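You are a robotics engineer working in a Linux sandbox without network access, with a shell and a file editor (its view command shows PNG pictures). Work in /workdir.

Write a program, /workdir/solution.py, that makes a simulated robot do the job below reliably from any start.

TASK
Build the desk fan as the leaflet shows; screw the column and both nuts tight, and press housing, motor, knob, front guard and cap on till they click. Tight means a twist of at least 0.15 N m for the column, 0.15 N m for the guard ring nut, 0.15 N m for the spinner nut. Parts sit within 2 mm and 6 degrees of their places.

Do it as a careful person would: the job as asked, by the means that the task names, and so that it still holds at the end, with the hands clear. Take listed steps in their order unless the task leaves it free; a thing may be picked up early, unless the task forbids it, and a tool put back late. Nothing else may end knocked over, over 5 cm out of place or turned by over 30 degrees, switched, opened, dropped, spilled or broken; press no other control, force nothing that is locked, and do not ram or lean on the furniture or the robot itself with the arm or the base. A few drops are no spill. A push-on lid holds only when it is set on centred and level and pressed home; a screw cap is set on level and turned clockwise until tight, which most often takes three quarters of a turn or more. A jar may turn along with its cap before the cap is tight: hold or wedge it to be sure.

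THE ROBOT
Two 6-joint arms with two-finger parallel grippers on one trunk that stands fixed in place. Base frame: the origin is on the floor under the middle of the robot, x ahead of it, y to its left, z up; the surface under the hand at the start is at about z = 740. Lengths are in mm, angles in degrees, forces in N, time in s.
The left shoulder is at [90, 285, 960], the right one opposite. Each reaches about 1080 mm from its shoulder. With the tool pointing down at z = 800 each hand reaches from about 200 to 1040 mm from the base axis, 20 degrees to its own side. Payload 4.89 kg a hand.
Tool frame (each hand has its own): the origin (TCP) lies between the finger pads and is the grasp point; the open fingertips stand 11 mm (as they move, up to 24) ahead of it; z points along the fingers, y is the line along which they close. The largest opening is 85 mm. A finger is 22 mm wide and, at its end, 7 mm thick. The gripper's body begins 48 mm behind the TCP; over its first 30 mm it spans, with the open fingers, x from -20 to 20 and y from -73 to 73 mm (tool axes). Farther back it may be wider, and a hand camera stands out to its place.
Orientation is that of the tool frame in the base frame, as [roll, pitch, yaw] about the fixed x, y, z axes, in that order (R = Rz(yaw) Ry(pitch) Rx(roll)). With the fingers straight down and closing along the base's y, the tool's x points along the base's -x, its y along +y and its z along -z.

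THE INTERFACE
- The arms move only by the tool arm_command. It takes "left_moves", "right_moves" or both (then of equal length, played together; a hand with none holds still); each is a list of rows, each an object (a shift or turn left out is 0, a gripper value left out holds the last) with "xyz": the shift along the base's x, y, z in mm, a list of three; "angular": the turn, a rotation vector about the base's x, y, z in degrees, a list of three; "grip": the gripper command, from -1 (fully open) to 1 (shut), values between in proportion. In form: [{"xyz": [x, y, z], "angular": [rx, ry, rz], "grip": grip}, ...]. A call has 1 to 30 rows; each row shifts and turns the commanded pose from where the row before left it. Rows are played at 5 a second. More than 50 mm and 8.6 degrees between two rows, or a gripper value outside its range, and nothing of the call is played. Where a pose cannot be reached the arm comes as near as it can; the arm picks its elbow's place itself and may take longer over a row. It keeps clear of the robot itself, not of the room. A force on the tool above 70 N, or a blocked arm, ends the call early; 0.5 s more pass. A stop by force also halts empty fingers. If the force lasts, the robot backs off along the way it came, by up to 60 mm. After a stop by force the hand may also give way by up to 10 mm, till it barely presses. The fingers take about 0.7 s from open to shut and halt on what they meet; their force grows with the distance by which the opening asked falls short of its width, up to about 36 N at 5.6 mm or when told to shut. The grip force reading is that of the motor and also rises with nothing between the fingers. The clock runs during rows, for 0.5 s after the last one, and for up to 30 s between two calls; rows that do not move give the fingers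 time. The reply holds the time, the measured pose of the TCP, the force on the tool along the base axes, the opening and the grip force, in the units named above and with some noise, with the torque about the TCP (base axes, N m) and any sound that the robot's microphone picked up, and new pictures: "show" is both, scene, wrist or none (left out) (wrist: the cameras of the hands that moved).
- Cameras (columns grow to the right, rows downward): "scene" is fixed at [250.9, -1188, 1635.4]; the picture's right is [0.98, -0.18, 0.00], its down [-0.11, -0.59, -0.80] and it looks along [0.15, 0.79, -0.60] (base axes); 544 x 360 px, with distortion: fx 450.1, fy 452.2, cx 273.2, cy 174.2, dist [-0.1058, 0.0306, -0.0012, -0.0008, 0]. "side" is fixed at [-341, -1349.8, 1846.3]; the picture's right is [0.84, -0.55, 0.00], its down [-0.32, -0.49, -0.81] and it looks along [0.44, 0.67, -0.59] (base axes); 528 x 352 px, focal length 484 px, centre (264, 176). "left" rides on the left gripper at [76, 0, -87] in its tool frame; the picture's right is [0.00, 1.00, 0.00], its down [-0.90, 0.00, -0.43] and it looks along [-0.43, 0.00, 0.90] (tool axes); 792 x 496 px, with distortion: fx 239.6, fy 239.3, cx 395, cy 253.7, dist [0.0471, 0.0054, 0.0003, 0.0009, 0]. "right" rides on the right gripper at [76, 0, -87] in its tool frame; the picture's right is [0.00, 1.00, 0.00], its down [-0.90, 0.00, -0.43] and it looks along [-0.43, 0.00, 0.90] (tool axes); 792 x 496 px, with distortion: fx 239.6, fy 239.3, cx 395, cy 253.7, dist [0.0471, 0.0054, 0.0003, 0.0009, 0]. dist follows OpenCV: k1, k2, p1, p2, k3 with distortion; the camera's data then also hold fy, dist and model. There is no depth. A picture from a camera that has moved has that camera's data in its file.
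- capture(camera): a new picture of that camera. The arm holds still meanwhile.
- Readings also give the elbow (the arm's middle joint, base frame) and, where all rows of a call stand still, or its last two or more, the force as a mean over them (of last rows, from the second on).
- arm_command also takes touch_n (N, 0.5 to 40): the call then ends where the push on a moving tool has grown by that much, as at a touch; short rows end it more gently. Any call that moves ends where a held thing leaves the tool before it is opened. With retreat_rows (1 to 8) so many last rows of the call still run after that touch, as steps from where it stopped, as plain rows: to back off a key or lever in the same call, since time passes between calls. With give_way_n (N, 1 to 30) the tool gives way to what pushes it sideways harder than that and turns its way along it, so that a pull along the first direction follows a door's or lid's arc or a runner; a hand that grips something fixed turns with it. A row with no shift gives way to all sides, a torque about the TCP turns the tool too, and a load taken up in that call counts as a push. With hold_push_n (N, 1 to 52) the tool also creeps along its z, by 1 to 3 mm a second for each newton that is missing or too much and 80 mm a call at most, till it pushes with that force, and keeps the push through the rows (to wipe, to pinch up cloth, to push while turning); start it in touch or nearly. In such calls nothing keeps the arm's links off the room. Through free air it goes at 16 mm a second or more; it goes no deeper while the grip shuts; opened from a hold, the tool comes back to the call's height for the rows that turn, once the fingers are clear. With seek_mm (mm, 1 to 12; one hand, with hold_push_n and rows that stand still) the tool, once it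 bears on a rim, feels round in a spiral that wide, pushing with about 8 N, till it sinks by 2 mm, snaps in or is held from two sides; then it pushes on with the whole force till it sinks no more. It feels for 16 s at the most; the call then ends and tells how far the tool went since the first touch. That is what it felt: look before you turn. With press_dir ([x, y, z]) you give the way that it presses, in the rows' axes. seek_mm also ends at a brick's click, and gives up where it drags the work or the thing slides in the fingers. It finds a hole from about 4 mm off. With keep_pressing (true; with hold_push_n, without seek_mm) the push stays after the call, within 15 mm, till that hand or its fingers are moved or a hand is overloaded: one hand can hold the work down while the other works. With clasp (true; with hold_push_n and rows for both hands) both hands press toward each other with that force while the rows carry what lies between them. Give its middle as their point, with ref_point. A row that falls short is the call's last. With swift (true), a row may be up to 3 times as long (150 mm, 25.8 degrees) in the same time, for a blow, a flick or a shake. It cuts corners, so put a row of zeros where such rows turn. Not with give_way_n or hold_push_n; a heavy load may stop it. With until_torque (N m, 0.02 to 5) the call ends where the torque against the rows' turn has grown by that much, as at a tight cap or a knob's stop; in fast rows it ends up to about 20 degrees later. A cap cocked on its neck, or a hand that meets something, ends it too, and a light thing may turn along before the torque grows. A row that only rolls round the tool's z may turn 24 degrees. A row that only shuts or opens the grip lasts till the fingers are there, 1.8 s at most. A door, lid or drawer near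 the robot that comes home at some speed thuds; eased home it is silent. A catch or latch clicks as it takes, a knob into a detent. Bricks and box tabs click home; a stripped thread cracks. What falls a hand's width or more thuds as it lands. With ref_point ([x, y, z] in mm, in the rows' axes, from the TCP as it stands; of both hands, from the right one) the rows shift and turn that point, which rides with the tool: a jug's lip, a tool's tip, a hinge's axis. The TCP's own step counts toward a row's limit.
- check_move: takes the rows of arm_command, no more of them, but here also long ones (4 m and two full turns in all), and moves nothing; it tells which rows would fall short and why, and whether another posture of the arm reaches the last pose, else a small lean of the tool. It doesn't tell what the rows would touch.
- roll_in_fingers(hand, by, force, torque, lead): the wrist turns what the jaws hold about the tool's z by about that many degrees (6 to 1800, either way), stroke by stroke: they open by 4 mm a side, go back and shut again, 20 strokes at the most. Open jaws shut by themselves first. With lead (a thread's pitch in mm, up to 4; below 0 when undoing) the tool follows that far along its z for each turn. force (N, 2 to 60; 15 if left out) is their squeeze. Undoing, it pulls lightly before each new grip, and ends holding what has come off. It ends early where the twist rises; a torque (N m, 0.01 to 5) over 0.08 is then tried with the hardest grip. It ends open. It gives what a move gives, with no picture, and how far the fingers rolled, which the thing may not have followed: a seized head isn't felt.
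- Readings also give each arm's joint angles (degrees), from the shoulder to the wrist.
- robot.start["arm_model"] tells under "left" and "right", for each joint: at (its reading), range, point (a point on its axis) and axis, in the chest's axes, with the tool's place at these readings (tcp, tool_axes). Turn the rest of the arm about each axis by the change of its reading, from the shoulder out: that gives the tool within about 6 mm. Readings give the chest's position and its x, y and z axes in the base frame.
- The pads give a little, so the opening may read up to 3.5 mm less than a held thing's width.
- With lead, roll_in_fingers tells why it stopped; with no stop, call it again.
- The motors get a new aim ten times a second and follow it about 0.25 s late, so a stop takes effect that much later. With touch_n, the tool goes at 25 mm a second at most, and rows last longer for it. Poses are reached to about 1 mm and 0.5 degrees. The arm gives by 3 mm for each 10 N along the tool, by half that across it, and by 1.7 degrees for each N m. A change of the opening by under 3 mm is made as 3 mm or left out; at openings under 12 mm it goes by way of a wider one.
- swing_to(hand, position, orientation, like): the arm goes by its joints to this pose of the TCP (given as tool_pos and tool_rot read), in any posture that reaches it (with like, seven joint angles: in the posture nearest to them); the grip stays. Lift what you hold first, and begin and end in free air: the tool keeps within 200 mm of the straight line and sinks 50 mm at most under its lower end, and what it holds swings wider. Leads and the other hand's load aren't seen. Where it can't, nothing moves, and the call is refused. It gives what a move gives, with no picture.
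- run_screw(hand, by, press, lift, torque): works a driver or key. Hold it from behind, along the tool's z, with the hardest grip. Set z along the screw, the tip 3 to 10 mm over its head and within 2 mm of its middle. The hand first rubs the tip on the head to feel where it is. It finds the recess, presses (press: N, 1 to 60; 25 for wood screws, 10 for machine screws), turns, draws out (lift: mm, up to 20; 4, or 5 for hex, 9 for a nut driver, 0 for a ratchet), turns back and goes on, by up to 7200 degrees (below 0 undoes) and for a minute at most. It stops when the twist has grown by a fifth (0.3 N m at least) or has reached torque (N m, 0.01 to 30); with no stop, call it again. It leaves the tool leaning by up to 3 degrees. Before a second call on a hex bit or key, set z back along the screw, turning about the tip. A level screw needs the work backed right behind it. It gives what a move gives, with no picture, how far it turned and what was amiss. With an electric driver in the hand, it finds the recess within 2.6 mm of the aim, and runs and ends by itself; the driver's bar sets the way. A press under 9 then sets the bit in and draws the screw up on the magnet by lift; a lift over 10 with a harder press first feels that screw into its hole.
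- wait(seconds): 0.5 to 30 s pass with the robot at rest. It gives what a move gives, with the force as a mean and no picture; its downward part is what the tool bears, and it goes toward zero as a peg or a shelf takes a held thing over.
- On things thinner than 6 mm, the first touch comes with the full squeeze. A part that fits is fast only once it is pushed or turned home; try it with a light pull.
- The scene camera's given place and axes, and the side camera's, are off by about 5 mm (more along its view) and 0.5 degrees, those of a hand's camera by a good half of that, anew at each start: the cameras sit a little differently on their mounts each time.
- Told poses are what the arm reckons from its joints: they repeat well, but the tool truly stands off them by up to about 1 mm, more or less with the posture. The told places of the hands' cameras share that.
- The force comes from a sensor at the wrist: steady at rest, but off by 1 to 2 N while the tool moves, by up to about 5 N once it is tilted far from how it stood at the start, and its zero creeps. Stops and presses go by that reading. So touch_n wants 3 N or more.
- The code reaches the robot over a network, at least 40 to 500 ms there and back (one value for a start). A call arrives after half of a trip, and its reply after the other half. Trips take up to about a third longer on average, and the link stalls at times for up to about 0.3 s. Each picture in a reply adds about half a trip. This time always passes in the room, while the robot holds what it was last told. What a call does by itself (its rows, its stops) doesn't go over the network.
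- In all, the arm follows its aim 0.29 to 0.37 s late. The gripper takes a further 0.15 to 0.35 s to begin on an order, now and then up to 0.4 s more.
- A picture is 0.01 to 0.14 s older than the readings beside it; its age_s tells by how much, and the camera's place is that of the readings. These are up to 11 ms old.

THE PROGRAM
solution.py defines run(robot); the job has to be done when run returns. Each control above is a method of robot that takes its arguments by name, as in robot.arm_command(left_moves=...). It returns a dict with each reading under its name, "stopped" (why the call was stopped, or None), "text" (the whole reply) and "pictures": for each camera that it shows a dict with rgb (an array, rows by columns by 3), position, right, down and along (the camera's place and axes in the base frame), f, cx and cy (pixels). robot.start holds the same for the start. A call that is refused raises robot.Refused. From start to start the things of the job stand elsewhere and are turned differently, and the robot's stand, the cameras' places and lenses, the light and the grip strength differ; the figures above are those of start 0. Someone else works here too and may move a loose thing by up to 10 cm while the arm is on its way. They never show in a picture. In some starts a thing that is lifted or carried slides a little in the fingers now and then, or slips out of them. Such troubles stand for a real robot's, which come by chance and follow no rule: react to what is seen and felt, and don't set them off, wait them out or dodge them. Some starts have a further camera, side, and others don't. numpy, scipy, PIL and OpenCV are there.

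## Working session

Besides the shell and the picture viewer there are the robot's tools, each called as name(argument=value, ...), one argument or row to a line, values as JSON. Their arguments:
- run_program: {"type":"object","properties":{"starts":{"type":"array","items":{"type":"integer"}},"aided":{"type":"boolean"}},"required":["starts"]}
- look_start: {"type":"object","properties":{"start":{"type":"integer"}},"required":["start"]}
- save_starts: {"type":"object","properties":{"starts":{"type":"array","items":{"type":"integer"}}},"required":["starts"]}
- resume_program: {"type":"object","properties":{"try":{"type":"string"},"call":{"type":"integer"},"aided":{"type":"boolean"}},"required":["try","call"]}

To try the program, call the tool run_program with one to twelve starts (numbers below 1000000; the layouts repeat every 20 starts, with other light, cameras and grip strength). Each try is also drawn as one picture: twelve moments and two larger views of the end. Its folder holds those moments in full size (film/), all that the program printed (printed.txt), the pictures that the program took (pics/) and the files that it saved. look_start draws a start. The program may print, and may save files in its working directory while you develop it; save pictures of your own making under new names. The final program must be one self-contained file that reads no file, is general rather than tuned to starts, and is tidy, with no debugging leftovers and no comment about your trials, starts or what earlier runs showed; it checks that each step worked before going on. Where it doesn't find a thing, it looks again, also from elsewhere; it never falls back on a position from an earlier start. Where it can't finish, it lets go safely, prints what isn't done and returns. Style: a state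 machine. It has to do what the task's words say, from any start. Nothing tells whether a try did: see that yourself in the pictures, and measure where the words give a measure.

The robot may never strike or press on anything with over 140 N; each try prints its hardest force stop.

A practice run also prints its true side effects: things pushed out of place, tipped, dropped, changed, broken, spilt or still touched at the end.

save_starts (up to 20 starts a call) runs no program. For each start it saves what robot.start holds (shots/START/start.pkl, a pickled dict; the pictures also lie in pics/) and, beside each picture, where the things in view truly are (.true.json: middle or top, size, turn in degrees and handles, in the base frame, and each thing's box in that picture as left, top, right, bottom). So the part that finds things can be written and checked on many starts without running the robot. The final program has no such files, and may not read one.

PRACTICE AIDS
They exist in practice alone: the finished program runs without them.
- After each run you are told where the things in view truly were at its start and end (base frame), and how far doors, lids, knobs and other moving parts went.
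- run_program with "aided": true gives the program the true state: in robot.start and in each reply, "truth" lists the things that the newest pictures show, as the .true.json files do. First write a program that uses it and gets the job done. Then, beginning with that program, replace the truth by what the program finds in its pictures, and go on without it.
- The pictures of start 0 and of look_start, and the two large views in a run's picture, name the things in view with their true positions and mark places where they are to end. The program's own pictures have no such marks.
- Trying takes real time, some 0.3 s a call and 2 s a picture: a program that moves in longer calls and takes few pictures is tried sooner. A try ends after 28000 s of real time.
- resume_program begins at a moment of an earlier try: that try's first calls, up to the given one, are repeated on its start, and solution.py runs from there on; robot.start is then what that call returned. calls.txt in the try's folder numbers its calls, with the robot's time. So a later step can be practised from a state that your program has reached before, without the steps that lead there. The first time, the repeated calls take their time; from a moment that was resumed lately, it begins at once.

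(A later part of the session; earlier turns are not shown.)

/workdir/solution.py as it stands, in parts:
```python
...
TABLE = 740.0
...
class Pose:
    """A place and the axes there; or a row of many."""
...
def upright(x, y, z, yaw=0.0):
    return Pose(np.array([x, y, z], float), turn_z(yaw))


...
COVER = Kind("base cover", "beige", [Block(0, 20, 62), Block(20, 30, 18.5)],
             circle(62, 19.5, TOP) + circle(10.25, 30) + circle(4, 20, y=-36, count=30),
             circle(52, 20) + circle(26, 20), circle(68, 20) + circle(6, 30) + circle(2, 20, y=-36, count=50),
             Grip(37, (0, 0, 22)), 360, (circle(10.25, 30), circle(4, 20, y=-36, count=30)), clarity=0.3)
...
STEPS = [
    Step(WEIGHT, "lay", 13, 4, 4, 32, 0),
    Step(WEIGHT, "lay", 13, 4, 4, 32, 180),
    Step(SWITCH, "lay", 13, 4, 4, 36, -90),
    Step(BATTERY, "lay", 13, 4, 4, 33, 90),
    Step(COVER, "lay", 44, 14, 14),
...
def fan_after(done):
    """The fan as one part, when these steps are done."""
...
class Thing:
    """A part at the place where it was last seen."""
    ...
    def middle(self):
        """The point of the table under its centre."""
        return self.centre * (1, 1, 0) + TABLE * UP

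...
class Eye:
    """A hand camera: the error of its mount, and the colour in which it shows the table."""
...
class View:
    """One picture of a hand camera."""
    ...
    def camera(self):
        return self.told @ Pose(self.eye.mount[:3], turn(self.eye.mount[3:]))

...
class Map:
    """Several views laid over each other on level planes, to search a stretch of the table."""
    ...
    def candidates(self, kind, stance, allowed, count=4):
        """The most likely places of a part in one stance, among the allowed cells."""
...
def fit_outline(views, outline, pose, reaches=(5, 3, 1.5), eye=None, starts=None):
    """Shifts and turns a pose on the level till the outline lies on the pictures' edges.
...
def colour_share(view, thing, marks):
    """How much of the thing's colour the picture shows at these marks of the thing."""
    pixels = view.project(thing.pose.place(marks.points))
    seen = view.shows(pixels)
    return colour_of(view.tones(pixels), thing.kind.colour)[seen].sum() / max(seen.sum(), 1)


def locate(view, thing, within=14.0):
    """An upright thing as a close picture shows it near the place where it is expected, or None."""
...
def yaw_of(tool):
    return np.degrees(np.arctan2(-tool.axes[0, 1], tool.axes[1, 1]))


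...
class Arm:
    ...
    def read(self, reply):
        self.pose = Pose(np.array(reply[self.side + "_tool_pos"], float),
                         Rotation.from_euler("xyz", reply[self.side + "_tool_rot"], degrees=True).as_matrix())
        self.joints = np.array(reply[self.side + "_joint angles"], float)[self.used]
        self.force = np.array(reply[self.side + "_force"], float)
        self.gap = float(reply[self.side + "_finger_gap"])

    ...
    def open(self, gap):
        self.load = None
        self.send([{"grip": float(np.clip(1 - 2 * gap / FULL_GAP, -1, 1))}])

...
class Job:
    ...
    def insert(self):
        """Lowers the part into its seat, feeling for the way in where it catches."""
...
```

```bash
cd /workdir && sed -n 255,303p solution.py; sed -n 375,420p solution.py; grep -n "^def \|^class " solution.py
```

```text
    def __post_init__(self):
        self.hull = np.vstack([block.points() for block in self.blocks])
        self.height = max(block.high for block in self.blocks)
        self.reach = np.linalg.norm(self.hull[:, :2], axis=1).max()
        self.centre = self.height / 2 * UP
        self.girth = np.hypot(self.reach, self.height / 2)
        self.tumbles = self.reach < 31          # whether it can rest on its side
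        self.stances = [Stance(upright(0, 0, 0), self.outline, self.filled.points, self.empty.points, self.period)]
        if self.tumbles and not self.period and self.height > self.reach:
            self.stances.append(self.lying_round())

    def distance(self, points, solid=False):
        return np.min([block.distance(points) for block in self.blocks if block.solid or not solid], axis=0)

    def resting(self, up):
        """Its pose on the level z = 0, with its centre over the origin and this way of its own up."""
        about = np.cross(up, UP)
        axes = turn(angle_between(up, UP) * (unit(about) if length(about) > 1e-6 else np.array([0, 1, 0])))
        return Pose(-axes @ self.centre * (1, 1, 0) - (self.hull @ up).min() * UP, axes)

    def lying_round(self):
        """On its side, with its own -x up."""
        body = self.blocks[0]
        sides = [line((0, s * b.radius, b.low), (0, s * b.radius, b.high))
                 for b in self.blocks for s in (-1, 1) if b.high - b.low > 6]
        ends = [circle(body.radius, z) for z in (body.low, body.high)]
        ends = [end.only(end.points[:, 0] < -0.4 * body.radius) for end in ends]
        filled = [(-0.8 * body.radius, y * body.radius, z) for y in (-0.5, 0, 0.5)
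                  for z in np.linspace(3, body.high - 3, 6)]
        filled += [(-0.8 * b.radius, 0, z) for b in self.blocks[1:] if b.radius > 5
                   for z in np.linspace(b.low + 4, b.high - 2, 6)]
        empty = [(0, s * (b.radius + 5), z) for b in self.blocks for s in (-1, 1)
                 for z in np.linspace(b.low + 3, b.high - 1, 4)]
        empty += [(0, y, z) for y in (-5, 0, 5) for z in (-7, self.height + 6)]
        rest = self.resting(np.array([-1.0, 0, 0]))
        return Stance(rest, joined(sides + ends), np.array(filled), np.array(empty), 360)


WEIGHT = Kind("ballast weight", "grey", [Block(0, 22, a=8, b=28)],
              box(16, 56, 22), rectangle(8, 48, 22), rectangle(30, 70, 22), Grip(56, (-3, 0, 13)), 180,
              reversible=True, clarity=0.28)
SWITCH = Kind("speed switch", "black", [Block(0, 22, a=10, b=10), Block(22, 39, 3)],
              box(20, 20, 21) + circle(2.5, 39, TOP), rectangle(15, 15, 22), rectangle(36, 36, 22),
              Grip(20, (3, 0, 13.5)), 90, clarity=0.165)
BATTERY = Kind("battery pack", "blue", [Block(0, 22, a=10, b=17)],
               box(20, 34, 21), rectangle(14, 28, 22), rectangle(32, 46, 22), Grip(34, (8, 0, 14.5)), 180,
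               reversible=True, clarity=0.21)
COVER = Kind("base cover", "beige", [Block(0, 20, 62), Block(20, 30, 18.5)],


def fan_after(done):
    """The fan as one part, when these steps are done."""
    count = len(done)
    blocks = [Block(0, 4, 62), cage(4, 12, 55), Block(4, 19.5, 62, 54.7), Block(4, 43, 10), Block(43, 58, 4)]
    blocks += [block.placed(step.seat(step.home)) for step in done for block in step.kind.blocks]
    post = circle(3.5, 58, TOP)
    if count < 5:
        pockets = [rectangle(2 * s.kind.blocks[0].a + 4.2, 2 * s.kind.blocks[0].b + 4.2, 12.2, RIDGE).placed(s.seat(0))
                   for s in POCKETS if s not in done]
        tops = [s.kind.outline.only(s.kind.outline.roles == TOP).placed(s.seat(s.home)) for s in done]
        outline = joined([circle(62, 14, TOP), circle(54.7, 19.5), post] + pockets + tops)
        return Kind("fan", "beige", blocks, outline, circle(58, 19) + circle(14, 6), circle(68, 14), period=360)
    lid, bore, guard = circle(62, 33.5, TOP, count=60), circle(10.25, 44), circle(74, 178, TOP, count=60)
    motor, shaft = circle(13.4, 168, TOP), circle(2.5, 208, TOP)
    outline = [lid + bore + post + circle(2.5, 43, TOP, -36, 30),
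               lid + bore + post + circle(11, 48.5, TOP, -36),
               lid + circle(14, 99, TOP),
               lid + circle(14.3, 159),
               lid + motor + shaft,
               guard + motor + shaft,
               guard + circle(24.2, 160, TOP) + motor + shaft,
               guard + circle(15.5, 196, TOP) + shaft,
               guard + circle(13, 210, TOP),
               circle(74.75, 189, TOP) + circle(19, 232, TOP),
               circle(74.75, 189, TOP) + circle(21.9, 235, TOP)][count - 5]
    if count < 7:
        empty = circle(68, 34) + circle(2, 38, y=-36, count=60)
        return Kind("fan", "beige", blocks, outline, circle(54, 34), empty, period=360)
    if count < 10:
        return Kind("fan", "beige", blocks, outline, circle(54, 34), circle(68, 34))
    top, seat = done[-1].kind, done[-1].seat(done[-1].home)
    return Kind("fan", top.colour, blocks, outline, top.filled.placed(seat), top.empty.placed(seat))


@dataclass(eq=False)
class Thing:
    """A part at the place where it was last seen."""
    kind: Kind
    pose: Pose
    score: float = 0.0
    studied: bool = False   # whether it was seen from all round

    @property
    def centre(self):
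27:def turn(vector):
32:def turn_z(angle):
36:def rotation_vector(matrix):
40:def wrap(angle, period=360.0):
44:def length(vector):
48:def unit(vector):
52:def angle_between(first, second):
57:def tip_ahead(gap):
64:class Pose:
101:def upright(x, y, z, yaw=0.0):
105:def row_of(poses):
118:class Outline:
136:def circle(radius, z, role=EDGE, y=0.0, count=None):
143:def line(start, end, role=EDGE):
152:def rectangle(size_x, size_y, z, role=EDGE):
157:def drum(radius, low, high):
161:def box(size_x, size_y, high):
165:def joined(outlines):
171:class Block:
221:def cage(low, high, radius, inner=0.0):
226:class Grip:
233:class Stance:
243:class Kind:
342:class Step:
377:def fan_after(done):
412:class Thing:
457:def ramp(values, zero, one):
461:class Eye:
477:class View:
573:def colour_of(tones, name):
592:def edges_of(tones):
603:class Map:
695:class Room:
776:class Relief:
819:def find_parts(chart, room, kinds, others=(), near=None):
851:class Fit:
857:def fit_outline(views, outline, pose, reaches=(5, 3, 1.5), eye=None, starts=None):
900:def colour_share(view, thing, marks):
907:def locate(view, thing, within=14.0):
929:def spread_ways(count):
935:def drawn(weights, count):
942:class Looks:
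975:class Sight:
1035:def turned_about(poses, pivot, turns):
1041:class Finder:
1170:def slide_between(before, after):
1182:def twist_between(before, after):
1195:class Setback(Exception):
1200:class Load:
1207:def hand_balls(gap):
1221:def fingers_down(at, yaw, tilt=0.0):
1226:def yaw_of(tool):
1230:def backed_off(tool, distance):
1234:def hand_at(tools, gap, load=None):
1243:class Arm:
1404:def fitting_grips(kind):
1415:def pinches(kind, up):
1434:def stances_after(kind, way):
1448:def pinching(width, way, contact, approach):
1459:class Grasp:
1468:class Plan:
1480:class Bench:
1804:class Job:
2434:def run(robot):
```

```bash
cd /workdir && sed -n 410,572p solution.py; sed -n 849,928p solution.py; sed -n 1168,1191p solution.py; grep -n "def shows_upright" -A16 solution.py
```

```text
@dataclass(eq=False)
class Thing:
    """A part at the place where it was last seen."""
    kind: Kind
    pose: Pose
    score: float = 0.0
    studied: bool = False   # whether it was seen from all round

    @property
    def centre(self):
        return self.pose.place(self.kind.centre)

    @property
    def middle(self):
        """The point of the table under its centre."""
        return self.centre * (1, 1, 0) + TABLE * UP

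    @property
    def tilt(self):
        return angle_between(self.pose.axes[:, 2], UP)

    @property
    def yaw(self):
        return np.degrees(np.arctan2(*self.pose.axes[1::-1, 0]))

    @property
    def stands(self):
        """Whether it is upright on the table."""
        return self.tilt < 1 and abs(self.pose.at[2] - TABLE) < 1

    def hull(self):
        return self.pose.place(self.kind.hull)

    def distance(self, points):
        return self.kind.distance(self.pose.local(points))

    def overlaps(self, other):
        """Whether the two would have to lie in one place."""
        if length(self.middle - other.middle) > 160:
            return False
        hulls = [cv2.convexHull(thing.hull()[:, :2].astype(np.float32)) for thing in (self, other)]
        return cv2.intersectConvexConvex(*hulls)[0] > 0.3 * min(map(cv2.contourArea, hulls))


# ---------------------------------------------------------------- seeing

def ramp(values, zero, one):
    return np.clip((values - zero) / (one - zero), 0, 1)


class Eye:
    """A hand camera: the error of its mount, and the colour in which it shows the table."""

    def __init__(self):
        self.mount = np.zeros(6)
        self.grey = np.full(3, 110.0)

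    def learn_grey(self, views, points):
        """Takes the table's colour from points that lie mostly on bare table."""
        samples = []
        for view in views:
            pixels = view.project(points)
            samples.append(view.sample(pixels)[view.shows(pixels)])
        self.grey = np.median(np.vstack(samples), axis=0)


class View:
    """One picture of a hand camera."""

    def __init__(self, eye, picture, tool, gap, load=None):
        self.eye, self.tool, self.gap, self.load = eye, tool, gap, load
        self.image = cv2.GaussianBlur(picture["rgb"].astype(np.float32), (0, 0), 0.6)
        u, _, v = np.linalg.svd(np.array([picture[k] for k in ("right", "down", "along")], float))
        self.told = Pose(np.array(picture["position"], float), (u @ v).T)
        self.focus = np.array([picture["f"], picture.get("fy", picture["f"])])
        self.centre = np.array([picture["cx"], picture["cy"]])
        self.lens = picture.get("dist", [0.0] * 5)
        self.masks = {}

    def camera(self):
        return self.told @ Pose(self.eye.mount[:3], turn(self.eye.mount[3:]))

    def project(self, points):
        local = self.camera().local(points)
        depth = np.maximum(local[..., 2], 1.0)
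        x, y = np.clip(local[..., 0] / depth, -4, 4), np.clip(local[..., 1] / depth, -4, 4)
        k1, k2, p1, p2, k3 = self.lens
        square = x * x + y * y
        gain = 1 + square * (k1 + square * (k2 + square * k3))
        bent = np.stack([x * gain + 2 * p1 * x * y + p2 * (square + 2 * x * x),
                         y * gain + 2 * p2 * x * y + p1 * (square + 2 * y * y)], -1)
        return bent * self.focus + self.centre

    def free_mask(self, hide_load=True):
        """1 where the picture shows neither the fingers nor what they hold."""
        key = self.eye.mount.round(1).tobytes(), hide_load
        if key not in self.masks:
            mask = np.zeros(self.image.shape[:2], np.uint8)
            mask[3:400, 3:-3] = 1
            tip, inner = tip_ahead(self.gap), self.gap / 2
            hulls = []
            for s in (-1, 1):
                hulls.append(list(product((-12.5, 12), (s * (inner - 1), s * (inner + 14)), (tip + 1.5, tip - 45))))
                hulls.append(list(product((-15, 15), (s * inner, s * (inner + 33)), (tip - 30,)))
                             + list(product((-21, 21), (s * min(inner, 12), s * 80), (-55,))))
            if self.load and hide_load:
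                hulls.append(self.load.held.place(self.load.kind.hull))
            for hull in hulls:
                corners = np.clip(self.project(self.tool.place(hull)), -5000, 5000).astype(np.int32)
                cv2.fillConvexPoly(mask, cv2.convexHull(corners), 0)
            self.masks[key] = cv2.erode(mask, np.ones((5, 5), np.uint8))
        return self.masks[key]

    def sample(self, pixels, source=None, how=cv2.INTER_LINEAR):
        source = self.image if source is None else source
        grid = pixels.reshape(len(pixels), -1, 2).astype(np.float32)
        return cv2.remap(source, grid, None, how).reshape(pixels.shape[:-1] + source.shape[2:])

    def shows(self, pixels):
        return self.sample(pixels, self.free_mask(), cv2.INTER_NEAREST) > 0

    def tones(self, pixels):
        """Logarithm of the colour, with the table's as zero. What is burnt out counts as far brighter."""
        colour, grey = self.sample(pixels), np.float32(self.eye.grey + 8)
        burnt = ramp(colour[..., :2].min(-1), 247, 254) * ramp(colour[..., 2], 215, 245)
        return np.log((colour + 8) / grey) + burnt[..., None] * np.maximum(0.62 - np.log(263 / grey), 0)

    def edges_beside_fingers(self):
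        return np.dstack(edges_of(np.log(self.image + 8))) * self.free_mask(False)[..., None]

    def snap(self, outline, reach):
        """Where the outline's points truly show, across the outline and within reach pixels.

        Gives which points show, their pixels, their normals and their contrast.
        """
        pixels = self.project(outline.points)
        along = self.project(outline.points + 0.5 * outline.tangents) - pixels
        along /= np.linalg.norm(along, axis=1, keepdims=True) + 1e-9
        normals = along[:, ::-1] * (1, -1)
        offsets = np.arange(-reach - 1.5, reach + 1.51, 0.25)
        track = pixels[:, None] + normals[:, None] * offsets[:, None]
        sight = self.camera().at - outline.points
        facing = (np.cross(outline.tangents, UP) * sight).sum(1) / np.linalg.norm(sight, axis=1)
        seen = (self.shows(track[:, [0, -1]]).all(1)
                & (outline.roles != np.where(facing > 0.02, TOP, FOOT)))
        profile = sum(self.sample(track + k * along[:, None], how=cv2.INTER_CUBIC) for k in (-1, 0, 1))
        profile /= 3 * self.eye.grey
        edge = np.linalg.norm(profile[:, 8:-4] - profile[:, 4:-8], axis=-1)
        light = profile.sum(-1)
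        ridge = np.maximum(light[:, 6:-6] - (light[:, :-12] + light[:, 12:]) / 2, 0) / 2
        response = np.where(outline.roles[:, None] == RIDGE, ridge, edge)
        offsets = offsets[6:-6]
        peaks = np.zeros_like(response)
        inner = response[:, 1:-1]
        peaks[:, 1:-1] = inner * ((inner >= response[:, :-2]) & (inner > response[:, 2:]))
        best = np.argmax(peaks * np.exp(-0.5 * (offsets / reach) ** 2), axis=1).clip(1, len(offsets) - 2)
        rows = np.arange(len(best))
        before, top, after = (response[rows, best + k] for k in (-1, 0, 1))
        offset = offsets[best] + 0.125 * np.clip((before - after) / (before - 2 * top + after - 1e-9), -1, 1)
        return seen, pixels + normals * offset[:, None], normals, peaks[rows, best]



@dataclass
class Fit:
    pose: Pose
    support: float          # the share of the outline in sight that lies on an edge
    in_sight: float         # the share of the outline that is in sight


def fit_outline(views, outline, pose, reaches=(5, 3, 1.5), eye=None, starts=None):
    """Shifts and turns a pose on the level till the outline lies on the pictures' edges.

    The outline's size may give a little. With eye, the mount of that camera is corrected too;
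    starts then tells where each view shows the outline.
    """
    middle = outline.points.mean(0)
    give = 0.005 + 0.4 / np.abs(outline.points - middle)[:, :2].max()
    doubt = np.array([20, 20, 5, 1e-4, 3, 3, 7, 0.35, 0.35, 0.35] if eye else [20, 20, 5, give])
    change = np.r_[np.zeros(4), eye.mount if eye else []]

    def moved(values):
        if eye:
            eye.mount = values[4:]
        return pose.shifted([*values[:2], 0]).spun(values[2])

    def grown(points, values):
        return points + values[3] * (points - middle)

    def misfit(values):
        now = moved(values)
        return np.concatenate([((view.project(now.place(grown(points, values))) - pixels) * normals).sum(1)
                               for view, points, pixels, normals, _ in marks])

    for reach in reaches:
        marks = []
        sized = Outline(grown(outline.points, change), outline.tangents, outline.roles)
        for view, start in zip(views, starts or [moved(change)] * len(views)):
            seen, *found = view.snap(sized.placed(start), reach)
            marks.append([view, outline.points[seen]] + [values[seen] for values in found])
        starts = None
        contrast = np.concatenate([mark[4] for mark in marks])
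        for _ in range(5):
            errors = misfit(change)
            slopes = np.array([(misfit(change + step) - errors) / 0.001 for step in 0.001 * np.eye(len(change))])
            weights = ramp(contrast, 0.02, 0.15) / (1 + (errors / (0.35 * reach)) ** 2)
            change = change - np.linalg.solve((slopes * weights) @ slopes.T + np.diag(doubt ** -2.0),
                                              (slopes * weights) @ errors + change / doubt ** 2)
    on_edge = (np.abs(misfit(change)) < 1.0) & (contrast > 0.05)
    return Fit(moved(change), on_edge.sum() / max(len(on_edge), 10),
               len(on_edge) / len(views) / (outline.roles != FOOT).sum())


def colour_share(view, thing, marks):
    """How much of the thing's colour the picture shows at these marks of the thing."""
    pixels = view.project(thing.pose.place(marks.points))
    seen = view.shows(pixels)
    return colour_of(view.tones(pixels), thing.kind.colour)[seen].sum() / max(seen.sum(), 1)


def locate(view, thing, within=14.0):
    """An upright thing as a close picture shows it near the place where it is expected, or None."""
    kind, margin = thing.kind, thing.kind.reach + within + 16
    chart = Map([view], thing.middle[:2] - margin, thing.middle[:2] + margin, 1.5)
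    near = np.linalg.norm(chart.grid - thing.middle[:2], axis=-1) < within
    best = None
    for guess in [thing] + chart.candidates(kind, kind.stances[0], near, 1):
        fit = fit_outline([view], kind.outline, guess.pose)
        found = Thing(kind, fit.pose)
        filled, empty = (colour_share(view, found, marks) for marks in (kind.filled, kind.empty))
        found.score = fit.support + filled - empty * (kind.colour != "grey")
        if fit.support > 0.45 and fit.in_sight > 0.2 and filled > 0.3 and (not best or found.score > best.score + 0.05):
            best = found
    return best


# ---------------------------------------------------------------- a part that lies anyhow

CUBE_TURNS = Rotation.create_group("O").as_matrix()
FLIP = turn([0, 180, 0])




def slide_between(before, after):
    """How far the held part has slid along the fingers, by how its edges have moved between two views."""
    kind, held, looks = before.load.kind, before.load.held, Looks(before.load.kind)
    edges = looks.edges[np.argmax(looks.WAYS @ unit(held.local(CAMERA_IN_TOOL) - kind.centre))]
    points = held.place(edges.repeat(16, 0) + np.random.default_rng(0).uniform(-1.5, 1.5, (16 * len(edges), 3)))
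    slides = np.arange(-2, 10, 0.4)
    first, second = (view.sample(view.project(view.tool.place(points + moves[:, None, None] * UP)),
                                 view.edges_beside_fingers())
                     for view, moves in ((before, np.zeros(1)), (after, slides)))
    return slides[np.argmax((second * first * np.linalg.norm(first, axis=-1, keepdims=True)).sum((1, 2)))]


def twist_between(before, after):
    """How far the held cover has turned, by where its hole shows darkest against the lid in two views."""
    angles, found = np.arange(-20, 20, 0.25), []
    for view, slide in ((before, 0), (after, slide_between(before, after))):
        poses = row_of(view.tool @ view.load.held.raised(slide) @ upright(0, 0, 0, angle) for angle in angles)
        lid, hole = (view.tones(view.project(poses.place_each(circle(radius, 20, y=-36, count=24).points))).mean((1, 2))
                     for radius in (5, 3.2))
        found.append(angles[np.argmax(lid - hole)])
    return found[1] - found[0]

1127:    def shows_upright(self, seat):
1128-        """Whether the part shows in its pocket, and better so than with one edge on the pocket's wall."""
1129-        body, poses = self.kind.blocks[0], [seat]
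1130-        for edge in np.array([(body.a, 0, 0), (-body.a, 0, 0), (0, body.b, 0), (0, -body.b, 0)]):
1131-            axes = turn(np.degrees(np.arcsin(POCKET_DEPTH / 2 / length(edge))) * np.cross(UP, unit(edge)))
1132-            poses.append(seat @ Pose(edge - 2 * unit(edge) - axes @ edge, axes))
1133-        _, scores = self.refined(row_of(poses), 2, 160, (1, 0.7, 0.5, 0.3), 30, (1, 1, 0, 0, 0, 0.5))
1134-        return scores[0] > max(self.POSSIBLE, *scores[1:])
1135-
1136-    def shows_cap_reversed(self, pose):
1137-        """Whether the cap's hollow, told by the edges inside its rim, is at the other end than this pose has it."""
1138-        votes = 0.0
1139-        for sight in self.sights:
1140-            facing = unit(pose.local(sight.camera.at) - CAP.centre)[2]
1141-            local = sight.camera.local(pose.place(circle(16.7, 12 * (facing > 0)).points))
1142-            cos, sin, _, depth = sight.sample(sight.maps[2], local[None])[0].T
1143-            edges = np.hypot(cos, sin)[local[:, 2] < depth]
```

```bash
cd /workdir && cat dev/w.py; cat dev/z_debug.py; grep -n "def look" -A14 solution.py | head -40; cat runs/077_start6103/pics/280_left.json; ls runs/077_start6103 | head
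```

```text
# offline world: a Job from a saved state, with a kinematic stand-in robot
from off import *
class Fake:
    class Refused(Exception): pass
    def __init__(s,k): s.start=pickle.load(open(f'/workdir/shots/{k%20}/start.pkl','rb'))
    def check_move(s,**k): return {'text':''}
def world(run,n):
    s=pickle.load(open(f'/workdir/runs/{run}/state_{n}.pkl','rb')); job=Job(Fake(int(run.split('start')[1]))); job.done=s['done']; job.calibrated=True
    K={k.name:k for k in [st.kind for st in STEPS]+[STRANGER,fan_after(job.done)]}; un=lambda p:Thing(K[p[0]],Pose(p[1],p[2])); r=s['room']
    job.bench.room=Room(r[0],r[1],Pose(r[2],r[3]),220.,[un(p) for p in r[4]]); job.bench.fan=un(s['fan']); job.bench.loose=[un(p) for p in s['loose']]
    for a in job.arms: a.pose=a.park; a.joints=a.parked
    return job
def put(a,p,r,gap):
    a.pose=Pose(np.array(p,float),Rotation.from_euler('xyz',r,degrees=True).as_matrix()); a.joints=a.solve(a.pose,spare=-1); a.gap=gap
# ---- development only
import json as _json, pickle as _pickle, time as _time, os as _os, sys as _sys, glob as _glob, traceback as _tb
_D=dict(n=0,t=0,calls=0,truth={})
_TN={'fan':'desk fan base','motor':'desk fan motor'}
def _r(v,k=1): return np.round(np.asarray(v,float),k).tolist()
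def _log(*a):
    with open('log.txt','a') as f: print(*a,file=f)
def _note(reply):
    _D['t']=reply.get('time',_D['t']); _D['calls']+=1
    if 'truth' in reply and reply.get('pictures'):
        for n in {t['name'] for t in reply['truth']}: _D['truth'][n]=[dict(t,seen=_D['n']+1) for t in reply['truth'] if t['name']==n]
def _truth(name,at):
    c=_D['truth'].get(_TN.get(name,name))
    return c and min(c,key=lambda t:length(np.subtract(t['centre'][:2],at[:2])))
def _true(name,at):
    t=_truth(name,at)
    return f"err {_r(at-t['centre'])} tyaw {t['yaw']} tilt {t['tilt']} foot {t['foot_top_z'][0]}" if t else ''
class _Robot:
    def __init__(s,r): s.r=r; s.start=r.start; s.Refused=r.Refused
    def __getattr__(s,n):
        def f(**k):
            reply=getattr(s.r,n)(**k); _note(reply)
            ex=[l[:150] for l in reply['text'].split('\n') if l.strip() and not l.startswith(('time','left_','right_','chest','left joints','right joints','truth','picture'))]
            o={a:b for a,b in k.items() if not a.endswith('_moves')}; h='left' if 'left_moves' in k else 'right'
            if n=='check_move' and ('short' in reply['text'] or not _D.get('cm')): _D['cm']=1; _log('      check',reply['text'].split('truth')[0][:200])
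            if n=='arm_command' and (ex or set(o)-{'show'} or 'grip' in k[h+'_moves'][0]):
                _log(f"      c{_D['calls']} {h[0]} {len(k[h+'_moves'])}x {o} p{reply[h+'_tool_pos']} r{reply[h+'_tool_rot']} F{reply[h+'_force']} T{reply[h+'_wrist_torque']} g{reply[h+'_finger_gap']}",*ex)
            for h,p in (reply.get('pictures') or {}).items(): _D['pic']=p
            return reply
        return f
_look=Arm.look
def look(self):
    v=_look(self); _D['n']+=1; v.name=f"v{_D['n']:03d}"; v.n=_D['n']
    cv2.imwrite(v.name+'.png',_D['pic']['rgb'][...,::-1],[cv2.IMWRITE_PNG_COMPRESSION,1]); d={k:(x.tolist() if hasattr(x,'tolist') else x) for k,x in _D['pic'].items() if k!='rgb'}
    d.update(tool_at=v.tool.at.tolist(),tool_axes=v.tool.axes.tolist(),gap=v.gap,side=self.side,mount=self.eye.mount.tolist(),grey=self.eye.grey.tolist(),load=self.load and [self.load.kind.name,self.load.held.at.tolist(),self.load.held.axes.tolist()],done=[STEPS.index(s) for s in _D['job'].done],truth=_D['truth'])
    _json.dump(d,open(v.name+'.json','w')); return v
Arm.look=look
_locate=locate
def locate(view,thing,*a):
    f=_locate(view,thing,*a)
    if a==(20,): return f
    g=f or thing; ft=fit_outline([view],g.kind.outline,g.pose,(1.5,))
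    _log(f"    {view.name} locate {thing.kind.name} {'ok' if f else 'NONE'} at {_r(g.middle[:2])} yaw {rotation_vector(g.pose.axes)[2]:.1f} moved {length(g.middle-thing.middle):.1f} sup {ft.support:.2f} sight {ft.in_sight:.2f} col {colour_share(view,g,g.kind.filled):.2f}/{colour_share(view,g,g.kind.empty):.2f}",_true(thing.kind.name,g.centre))
    return f
_hs=slide_between
def slide_between(a,view):
    self=_D['job']; arm=self.plan.arm; f=_hs(a,view)
    _log(f"    {view.name} slide {f:.1f} gap {arm.gap}",_true(arm.load.kind.name,(arm.pose@arm.load.held).place(arm.load.kind.centre))); return f
_tw=twist_between
def twist_between(*a): f=_tw(*a); _log('    twist',f); return f
_cal=Job.calibrate
def calibrate(self,arm): _cal(self,arm); _log('    mount',arm.side,_r(arm.eye.mount,2))
Job.calibrate=calibrate
_ts=Job.take_stock
def take_stock(self,views):
    r=_ts(self,views); _log('    stock',[(t.kind.name[-6:],int(t.tilt),_r(t.middle[:2],0),round(float(t.score),2)) for t in self.bench.things()]); return r
Job.take_stock=take_stock
def _pack(t): return (t.kind.name,t.pose.at,t.pose.axes)
def _snap(self):
    b=self.bench; r=b.room
    return dict(done=[STEPS.index(s) for s in self.done],eyes=[(a.eye.mount,a.eye.grey) for a in self.arms],room=(r.front,r.left,r.easel.at,r.easel.axes,[_pack(t) for t in r.strangers]),fan=_pack(b.fan),loose=[_pack(t) for t in b.loose])
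def _case(views,kind,spot):
    _pickle.dump(dict(_snap(_D['job']),views=[v.n for v in views],kind=kind.name,spot=spot,truth=_D['truth'].get(_TN.get(kind.name,kind.name))),open(f"case_{_D['n']:03d}.pkl",'wb'))
_fp=Job.find_part
def find_part(self,views,kind,spot):
    near=_sys._getframe(1).f_code.co_name!='sweep'
    if near: _case(views,kind,spot)
    f=_fp(self,views,kind,spot)
    if near or f and f.score>0.45: _log(f"    {'case' if near else 'tile'}_{_D['n']:03d} {kind.name} {len(views)} views spot {_r(spot,0)}",f"FOUND {_r(f.centre,0)} t{f.tilt:.0f} score {f.score:.2f} {_true(kind.name,f.centre)}" if f else f"NONE {_true(kind.name,spot)}")
    return f
Job.find_part=find_part
def _state(name):
    f=getattr(Job,name)
    def g(self):
        if name=='choose': _pickle.dump(_snap(self),open(f"state_{_D['calls']}.pkl",'wb'))
        x=''
        if self.plan and name in('release','press','screw','tighten'): x=f'h {self.height_of_load():.1f} (start {self.step.start} home {self.step.home})'
        if name=='choose' and self.done and self.setbacks+self.moves_aside==0: k=self.done[-1].kind.name; x='now '+str([(t['centre'],t['tilt']) for t in _D['truth'].get(_TN.get(k,k),[])])
        if name=='pick': p=self.plan; x=f"{p.arm.side} {p.thing.kind.name} tilt {angle_between(-p.pick.axes[:,2],UP):.0f} aside {p.aside and (_r(p.aside.middle,0),int(p.aside.tilt))}"
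        _log(f"[{len(self.done)}] {name} c{_D['calls']} t{_D['t']:.0f} real {_time.time()-_D['t0']:.0f} {x}")
        try: return f(self)
        except Setback as e: _log('  SETBACK',e); raise
    g.__name__=name; setattr(Job,name,g)
for _n in _STATES: _state(_n)
def _make(robot):
    _D['t0']=_time.time(); job=_D['job']=Job(_Robot(robot))
    if _RESUME:
        s=_pickle.load(open(_RESUME,'rb')); job.begin_step([STEPS[i] for i in s['done']]); job.calibrated=True; K={k.name:k for k in [st.kind for st in STEPS]+[STRANGER,fan_after(job.done)]}
        un=lambda p:Thing(K[p[0]],Pose(p[1],p[2]))
        for a,(m,g) in zip(job.arms,s['eyes']): a.eye.mount,a.eye.grey=m,g
        r=s['room']; job.bench.room=Room(r[0],r[1],Pose(r[2],r[3]),[un(p) for p in r[4]]); job.bench.fan=un(s['fan']); job.bench.loose=[un(p) for p in s['loose']]
        job.set_up=job.choose
    return job
def run(robot): _make(robot).run()
1397:    def look(self):
1398-        picture = self.send([{}], show="wrist")["pictures"][self.side]
1399-        return View(self.eye, picture, self.pose, self.gap, self.load and replace(self.load))
1400-
1401-
1402-# ---------------------------------------------------------------- planning
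1403-
1404-def fitting_grips(kind):
1405-    """The tool's poses on a part, in the part's frame, by which it can be fitted."""
1406-    grip = kind.grip
1407-    centred = not any(grip.tips[:2])
1408-    spins = range(0, 360, 15 if centred or not kind.period else int(kind.period))
1409-    if kind is COVER:
1410-        spins = (*range(15, 166, 15), 255, 270, 285)    # the camera sees its hole
1411-    return row_of([upright(0, 0, 0, spin) @ fingers_down(grip.tips, 0) @ upright(0, 0, -tip_ahead(grip.width), flip)
--
1841:    def look_for(self, leads, other=None):
1842-        """Begins a hunt at these places for the step's part, or for one of another kind."""
1843-        self.leads, self.other, self.searched, self.likeliest, self.plan = leads, other, False, None, None
1844-        return self.study
1845-
1846-    @property
1847-    def step(self):
1848-        return self.todo[0]
1849-
1850-    @property
1851-    def seat(self):
1852-        return self.bench.fan.pose @ self.step.seat(self.step.home)
1853-
1854-    @property
1855-    def sought(self):
--
1983:    def look_down(self, arm, thing, yaw, distance=145.0):
1984-        heights = thing.kind.outline.points[:, 2]
1985-        spot = thing.middle + max(heights.mean(), np.percentile(heights, 80)) * UP
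1986-        self.travel(arm, self.bench.outlooks(arm, spot, yaw, distance))
1987-        return arm.look()
1988-
1989:    def look_round(self, spot):
1990-        """Views of a spot from all round."""
{"position": [552.0, 37.4, 929.3], "right": [-0.0139, 0.9999, 0.0044], "down": [0.905, 0.0108, 0.4253], "along": [0.4252, 0.0099, -0.9051], "f": 239.6, "cx": 395.0, "cy": 253.7, "fy": 239.3, "dist": [0.0471, 0.0054, 0.0003, 0.0009, 0], "model": "radial", "age_s": 0.128}calls.txt
film
film.png
pics
printed.txt
solution.py
```

```bash
cd /workdir && cat dev/off.py | head -30; grep -n "CAMERA_IN_TOOL" solution.py | head; cat > dev/t6103.py <<'E'
import sys, json, numpy as np, cv2
sys.path.insert(0,'/workdir/dev')
exec(open('/workdir/dev/final_v5.py').read())
D='/workdir/runs/077_start6103/pics/'
eye=Eye(); eye.grey=np.array([125.,128,118])
def load(n,gap=60):
    d=json.load(open(D+n+'.json')); d['rgb']=cv2.imread(D+n+'.png')[...,::-1]
    cam=np.array([d['right'],d['down'],d['along']]).T
    C=np.array([[0,1,0],[-.9,0,-.43],[-.43,0,.9]]).T; u,_,v=np.linalg.svd(cam@C.T); R=u@v
    return View(eye,d,Pose(np.array(d['position'])-R@np.array([76,0,-87.]),R),gap)
v=load('258_left'); k=fan_after(STEPS[:4])
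for y in (-30,-22,-14,-6):
    f=locate(v,Thing(k,upright(551,37,TABLE,y))); print('fan4',y,f and (f.middle.round(1),round(f.yaw,1),round(f.score,2)))
v=load('262_left')
print(v.tool.at)
for y in (165,175,185):
    f=locate(v,Thing(COVER,upright(v.camera().at[0],v.camera().at[1],TABLE,y)),40); print('cover',y,f and (f.middle.round(1),round(f.yaw,1),round(f.score,2)))
v=load('280_left'); k=fan_after(STEPS[:5])
for y in (-30,-22,-18,-14,-6):
    f=locate(v,Thing(k,upright(551,37,TABLE,y))); print('fan5',y,f and (f.middle.round(1),round(f.yaw,1),round(f.score,2)))
for n in ('266_left','270_left'):
    v=load(n); print(n,v.tool.at.round(1),yaw_of(v.tool))
im=[cv2.resize(cv2.imread(D+n+'.png')[y:y+130,x:x+200],None,fx=4,fy=4,interpolation=cv2.INTER_CUBIC) for n,x,y in (('262_left',280,70),('280_left',280,70),('266_left',270,220),('270_left',270,220))]
cv2.imwrite('/tmp/z.png',np.vstack([np.hstack(im[:2]),np.hstack(im[2:])]))
E
python3 dev/t6103.py
```

```text
import sys,glob,json,time,pickle; sys.path.insert(0,'/workdir/dev')
import numpy as np,cv2
from lay import layout
src=''.join(open(f).read() for f in sorted(glob.glob('/workdir/src/[a-y]_*.py')))
import types
S=types.ModuleType('S'); sys.modules['S']=S; exec(compile(src,'S','exec'),S.__dict__); globals().update({k:v for k,v in S.__dict__.items() if not k.startswith('__')})
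TN={'fan':'desk fan base','motor':'desk fan motor'}; BASE=fan_after([]); ALLK=[BASE]+KINDS
def loadview(f,eye,gap=85,held=None):
    f=f.replace('.png',''); d=json.load(open(f+'.json')); d['rgb']=cv2.imread(f+'.png')[...,::-1]
    r,dn,al=(np.array(d[k]) for k in ('right','down','along'))
    if 'tool_at' in d: tool=Pose(np.array(d['tool_at']),np.array(d['tool_axes'])); gap=d['gap']
    else:
        x=-0.902*dn-0.431*al; z=-0.431*dn+0.902*al; R=np.c_[x,r,z]; tool=Pose(np.array(d['position'])-R@CAMERA_IN_TOOL,R)
    return View(eye,d,tool,gap,held)
def survey(k):
    D=glob.glob(f'/workdir/runs/01[89]_start{k}')[0]; eyes={h:Eye() for h in SIDES}; V=[]
    for h in SIDES:
        v=[loadview(f,eyes[h]) for f in sorted(glob.glob(f'{D}/sv*_{h}.png'))]; V+=v
    room=Room.seen_in(V); pts=np.array([(room.front+x,y,TABLE) for x in range(30,400,12) for y in range(-450,450,12)],float)
    for e in eyes.values(): e.learn_grey([v for v in V if v.eye is e],pts)
    return eyes,V,room
KN={k.name:k for k in ALLK}
def lv(D,n):
    f=f'{D}/v{n:03d}'; d=json.load(open(f+'.json')); e=Eye(); e.mount=np.array(d['mount']); e.grey=np.array(d['grey'])
    load=d['load'] and Load(KN[d['load'][0]],Pose(np.array(d['load'][1]),np.array(d['load'][2])),0)
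    v=loadview(f,e,held=load); v.d=d; return v
def tile(v,outl,c,span,size=300,beside=True):
    uv=v.project(c); s=span*240/length(v.camera().at-c); k=size/2/s
    M=np.array([[k,0,size/2-k*uv[0]],[0,k,size/2-k*uv[1]]]); im=cv2.warpAffine(v.image,M,(size,size),flags=cv2.INTER_CUBIC); im=np.clip(im*1.1,0,255).astype(np.uint8)
    if outl is not None:
19:CAMERA_IN_TOOL = np.array([76.0, 0.0, -87.0])
1173:    edges = looks.edges[np.argmax(looks.WAYS @ unit(held.local(CAMERA_IN_TOOL) - kind.centre))]
1619:                pose = Pose(spot - axes @ (CAMERA_IN_TOOL + (distance + more) * sight), axes)
fan4 -30 (array([551.3,  38.4, 740. ]), np.float64(-13.9), np.float64(1.71))
fan4 -22 (array([551.3,  38.4, 740. ]), np.float64(-13.9), np.float64(1.71))
fan4 -14 (array([551.3,  38.4, 740. ]), np.float64(-13.8), np.float64(1.7))
fan4 -6 (array([551.3,  38.4, 740. ]), np.float64(-13.9), np.float64(1.71))
[700.18714529  90.49348926 819.33371652]
cover 165 (array([773.8, 104.1, 740. ]), np.float64(176.3), np.float64(1.52))
cover 175 (array([773.8, 104.1, 740. ]), np.float64(176.2), np.float64(1.53))
cover 185 (array([773.8, 104.1, 740. ]), np.float64(176.3), np.float64(1.52))
fan5 -30 (array([552. ,  38.5, 740. ]), np.float64(-22.1), np.float64(1.45))
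fan5 -22 (array([552. ,  38.5, 740. ]), np.float64(-22.0), np.float64(1.45))
fan5 -18 (array([552. ,  38.5, 740. ]), np.float64(-22.1), np.float64(1.45))
fan5 -14 (array([552. ,  38.5, 740. ]), np.float64(-22.1), np.float64(1.45))
fan5 -6 (array([552. ,  38.5, 740. ]), np.float64(-22.1), np.float64(1.45))
266_left [774.6 105.6 784.7] -168.64364197231464
270_left [551.2  37.8 833.9] 0.798830538080963
```

View /tmp/z.png

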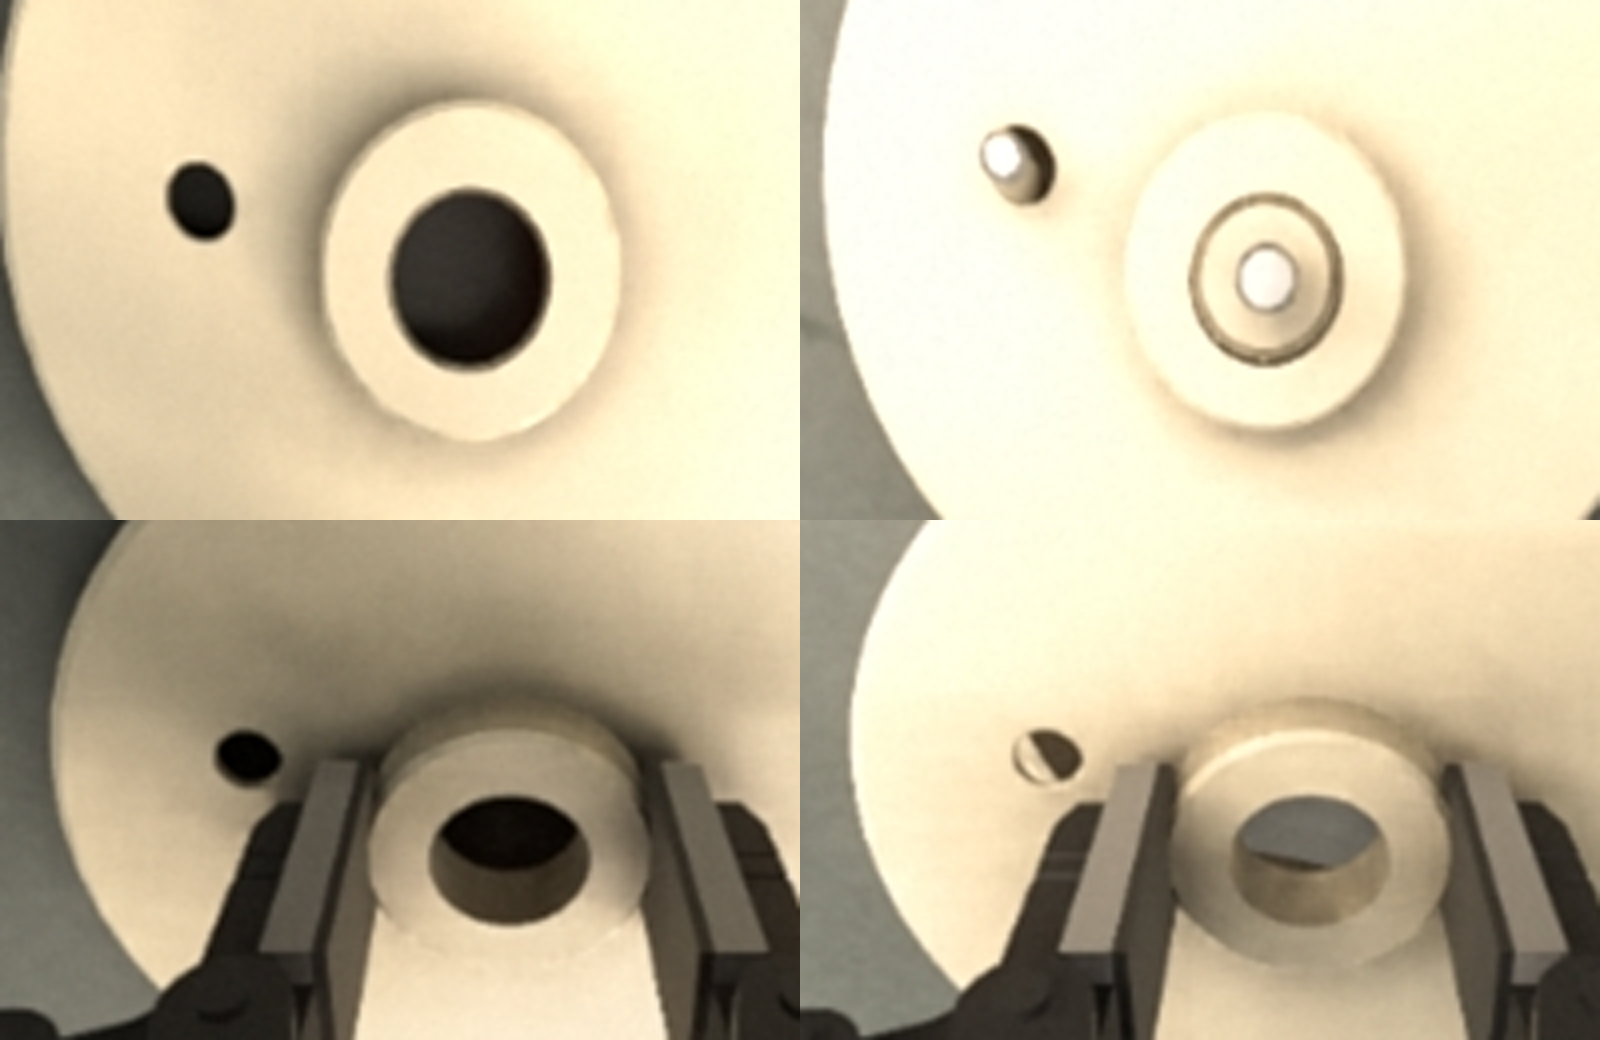

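```bash
cd /workdir && cat >> dev/t6103.py <<'E'
print('----')
v=load('280_left'); k=fan_after(STEPS[:5])
for m in ([0,0,0,0,0,0],[0,0,3,0,0,0],[0,0,-3,0,0,0],[0,0,6,0,0,0],[0,0,-6,0,0,0]):
    eye.mount=np.array(m,float); thing=Thing(k,upright(551.3,38.4,TABLE,-13.9))
    chart = Map([v], thing.middle[:2] - 92, thing.middle[:2] + 92, 1.5)
    near = np.linalg.norm(chart.grid - thing.middle[:2], axis=-1) < 14
    for g in [thing]+chart.candidates(k,k.stances[0],near,1):
        fit=fit_outline([v],k.outline,g.pose); f=Thing(k,fit.pose)
        fi,em=(colour_share(v,f,mm) for mm in (k.filled,k.empty))
        print(m[2],'guess',round(g.yaw,1),'->',round(f.yaw,1),'sup',round(fit.support,2),round(fi,2),round(em,2),round(fit.support+fi-em,2))
E
python3 dev/t6103.py | sed -n '/----/,$p'; sed -n 573,694p solution.py
```

```text
----
0 guess -13.9 -> -15.0 sup 0.88 1.0 0.57 1.32
0 guess -20.0 -> -22.1 sup 0.99 1.0 0.54 1.46
3 guess -13.9 -> -20.0 sup 0.93 1.0 0.53 1.4
3 guess -24.0 -> -22.1 sup 0.99 1.0 0.52 1.47
-3 guess -13.9 -> -15.0 sup 0.88 1.0 0.58 1.31
-3 guess -32.0 -> -30.1 sup 0.81 1.0 0.58 1.23
6 guess -13.9 -> -21.8 sup 0.93 1.0 0.49 1.44
6 guess -20.0 -> -22.1 sup 0.99 1.0 0.49 1.5
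-6 guess -13.9 -> -11.2 sup 0.84 1.0 0.61 1.23
-6 guess -24.0 -> -24.5 sup 0.63 1.0 0.56 1.07
def colour_of(tones, name):
    """How far each pixel has the named colour, from 0 to 1."""
    red, green, blue = np.moveaxis(tones, -1, 0)
    light, greenish, bluish = (red + green + blue) / 3, green - red, blue - green
    if name == "teal":
        return ramp(greenish, 0.12, 0.35) * ramp(bluish, -0.25, -0.15) * ramp(bluish, 0.3, 0.2)
    if name == "blue":
        return ramp(bluish, 0.2, 0.45)
    if name == "black":
        return ramp(light, -0.1, -0.55) * ramp(np.abs(greenish) + np.abs(bluish), 0.35, 0.2)
    if name == "yellow":
        return ramp(red - blue, 0.55, 0.75)
    if name in ("beige", "brown"):
        warm = ramp(red - blue, *((0.05, 0.17) if name == "beige" else (0.02, 0.12))) * ramp(red - blue, 0.9, 0.7)
        glaring = ramp(light, 0.35, 0.55) * ramp(np.abs(greenish), 0.25, 0.15)
        return np.maximum(warm, glaring)
    return ramp(np.abs(greenish) + np.abs(bluish), 0.25, 0.12)


def edges_of(tones):
    """Edge strength times the cosine and the sine of twice the edge's direction."""
    smooth = cv2.GaussianBlur(tones, (0, 0), 0.7)
    dx, dy = cv2.Sobel(smooth, -1, 1, 0, scale=1 / 8), cv2.Sobel(smooth, -1, 0, 1, scale=1 / 8)
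    xx, yy, xy = (np.einsum("ijk,ijk->ij", a, b) for a, b in ((dx, dx), (dy, dy), (dx, dy)))
    strength = np.sqrt(xx + yy + 1e-8)
    crest = np.maximum(strength - cv2.GaussianBlur(strength, (0, 0), 1.8), 0)
    scale = crest / (crest + 0.015) / strength ** 2
    return (xx - yy) * scale, 2 * xy * scale


class Map:
    """Several views laid over each other on level planes, to search a stretch of the table."""

    SPARSE = 4              # only every so many cells are projected

    def __init__(self, views, low, high, cell):
        self.views, self.cell = views, cell
        counts = np.ceil(np.subtract(high, low) / cell / self.SPARSE).astype(int) * self.SPARSE
        self.grid = np.stack(np.meshgrid(*(low[k] + cell * np.arange(counts[k]) for k in (0, 1))), -1)
        self.layers = {}

    def warped(self, z):
        """For each view its tones on the plane z, and how much each of its cells counts."""
        size = self.grid.shape[1::-1]
        sparse = cv2.resize(self.grid, None, fx=1 / self.SPARSE, fy=1 / self.SPARSE, interpolation=cv2.INTER_AREA)
        points = np.dstack([sparse, np.full(sparse.shape[:2], z)])
        for view in self.views:
            offset = view.camera().at - points
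            steepness = offset[..., 2] ** 2 / (offset ** 2).sum(-1)
            pixels = cv2.resize(view.project(points).astype(np.float32), size)
            weight = view.shows(pixels) * cv2.resize(ramp(steepness, 0.3, 0.9).astype(np.float32) ** 2, size)
            if weight.any():
                x, y, wide, high = cv2.boundingRect((weight > 0).astype(np.uint8))
                window = np.s_[y:y + high, x:x + wide]
                yield window, view.tones(pixels[window]), weight[window]

    def layer(self, z, name):
        """The mean tones, a colour, or the edges (by twice their direction) on the plane z."""
        if (z, "tones") not in self.layers:
            total = np.full(self.grid.shape[:2], 1e-3, np.float32)
            sums = np.zeros(self.grid.shape[:2] + (5,), np.float32)
            for window, tones, weight in self.warped(z):
                weight = cv2.erode(weight, np.ones((5, 5), np.uint8), borderValue=0)
                sums[window] += np.dstack([tones, *edges_of(tones)]) * weight[..., None]
                total[window] += weight
            mean = sums / total[..., None]
            self.layers.update({(z, "tones"): mean[..., :3], (z, "known"): total > 0.05,
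                                (z, "cos"): mean[..., 3].copy(), (z, "sin"): mean[..., 4].copy(),
                                (z, "edge"): np.hypot(mean[..., 3], mean[..., 4])})
        if (z, name) not in self.layers:
            self.layers[z, name] = colour_of(self.layers[z, "tones"], name).astype(np.float32)
        return self.layers[z, name]

    def mean(self, name, points, cells, factors=None):
        """For each cell, the mean of a layer over the points when they are centred there."""
        factors = np.ones(len(points)) if factors is None else factors
        offsets = np.round(points[:, :2] / self.cell).astype(int) @ (1, self.grid.shape[1])
        levels = np.round(points[:, 2] / 4) * 4
        sums = np.zeros(len(cells), np.float32)
        for z, first in product(np.unique(levels), range(0, len(cells), BATCH)):
            batch = slice(first, first + BATCH)
            values = self.layer(z, name).take(offsets[levels == z, None] + cells[batch], mode="clip")
            sums[batch] += np.float32(factors[levels == z]) @ values
        return sums / len(points)

    def colour_match(self, kind, stance, poses, cells):
        filled, empty = (np.vstack([pose.place(points)[k % len(poses)::len(poses)] for k, pose in enumerate(poses)])
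                         for points in (stance.filled, stance.empty))
        match = self.mean(kind.colour, filled, cells)
        return match if kind.colour == "grey" else match - self.mean(kind.colour, empty, cells)

    def edge_match(self, outline, cells):
        """How well edges run along the outline on both of its sides."""
        twice = 2 * np.arctan2(outline.tangents[:, 1], outline.tangents[:, 0])
        side = np.cross(outline.tangents, UP)
        side = np.sign((side * (outline.points - outline.points.mean(0))).sum(1)) * (side @ (0.8, 0.6, 0)) > 0
        halves = [-(self.mean("cos", outline.points[half], cells, np.cos(twice[half]))
                    + self.mean("sin", outline.points[half], cells, np.sin(twice[half]))) for half in (side, ~side)]
        return np.sqrt(np.maximum(halves, 0).prod(0))

    def candidates(self, kind, stance, allowed, count=4):
        """The most likely places of a part in one stance, among the allowed cells."""
        outline = stance.outline.only(stance.outline.roles != FOOT)
        span = np.linalg.norm(stance.rest.place(outline.points)[:, :2], axis=1).max()
        turns = max(1, int(stance.period / np.clip(np.degrees(1.6 * self.cell / span), 4, 10)))
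        poses = [upright(0, 0, TABLE, yaw) @ stance.rest for yaw in np.arange(turns) * stance.period / turns]
        cells = np.flatnonzero(allowed)
        if turns > 1:
            spread = np.vstack([pose.place(outline.points)[k::turns] for k, pose in enumerate(poses)])
            rough = self.colour_match(kind, stance, poses, cells) * self.mean("edge", spread, cells)
            cells = cells[np.argsort(-rough)[:200000 // turns]]
        scores = np.array([np.maximum(self.colour_match(kind, stance, [pose], cells), 0)
                           * self.edge_match(outline.placed(pose), cells) for pose in poses])
        spots, best, found = self.grid.reshape(-1, 2)[cells], scores.max(0), []
        while len(found) < count and best.max(initial=0) > 0.03:
            k = np.argmax(best)
            found.append(Thing(kind, poses[np.argmax(scores[:, k])].shifted([*spots[k], 0]), float(best[k])))
            best = best * (np.linalg.norm(spots - spots[k], axis=1) > max(0.6 * span, 14))
        return found


@dataclass
```

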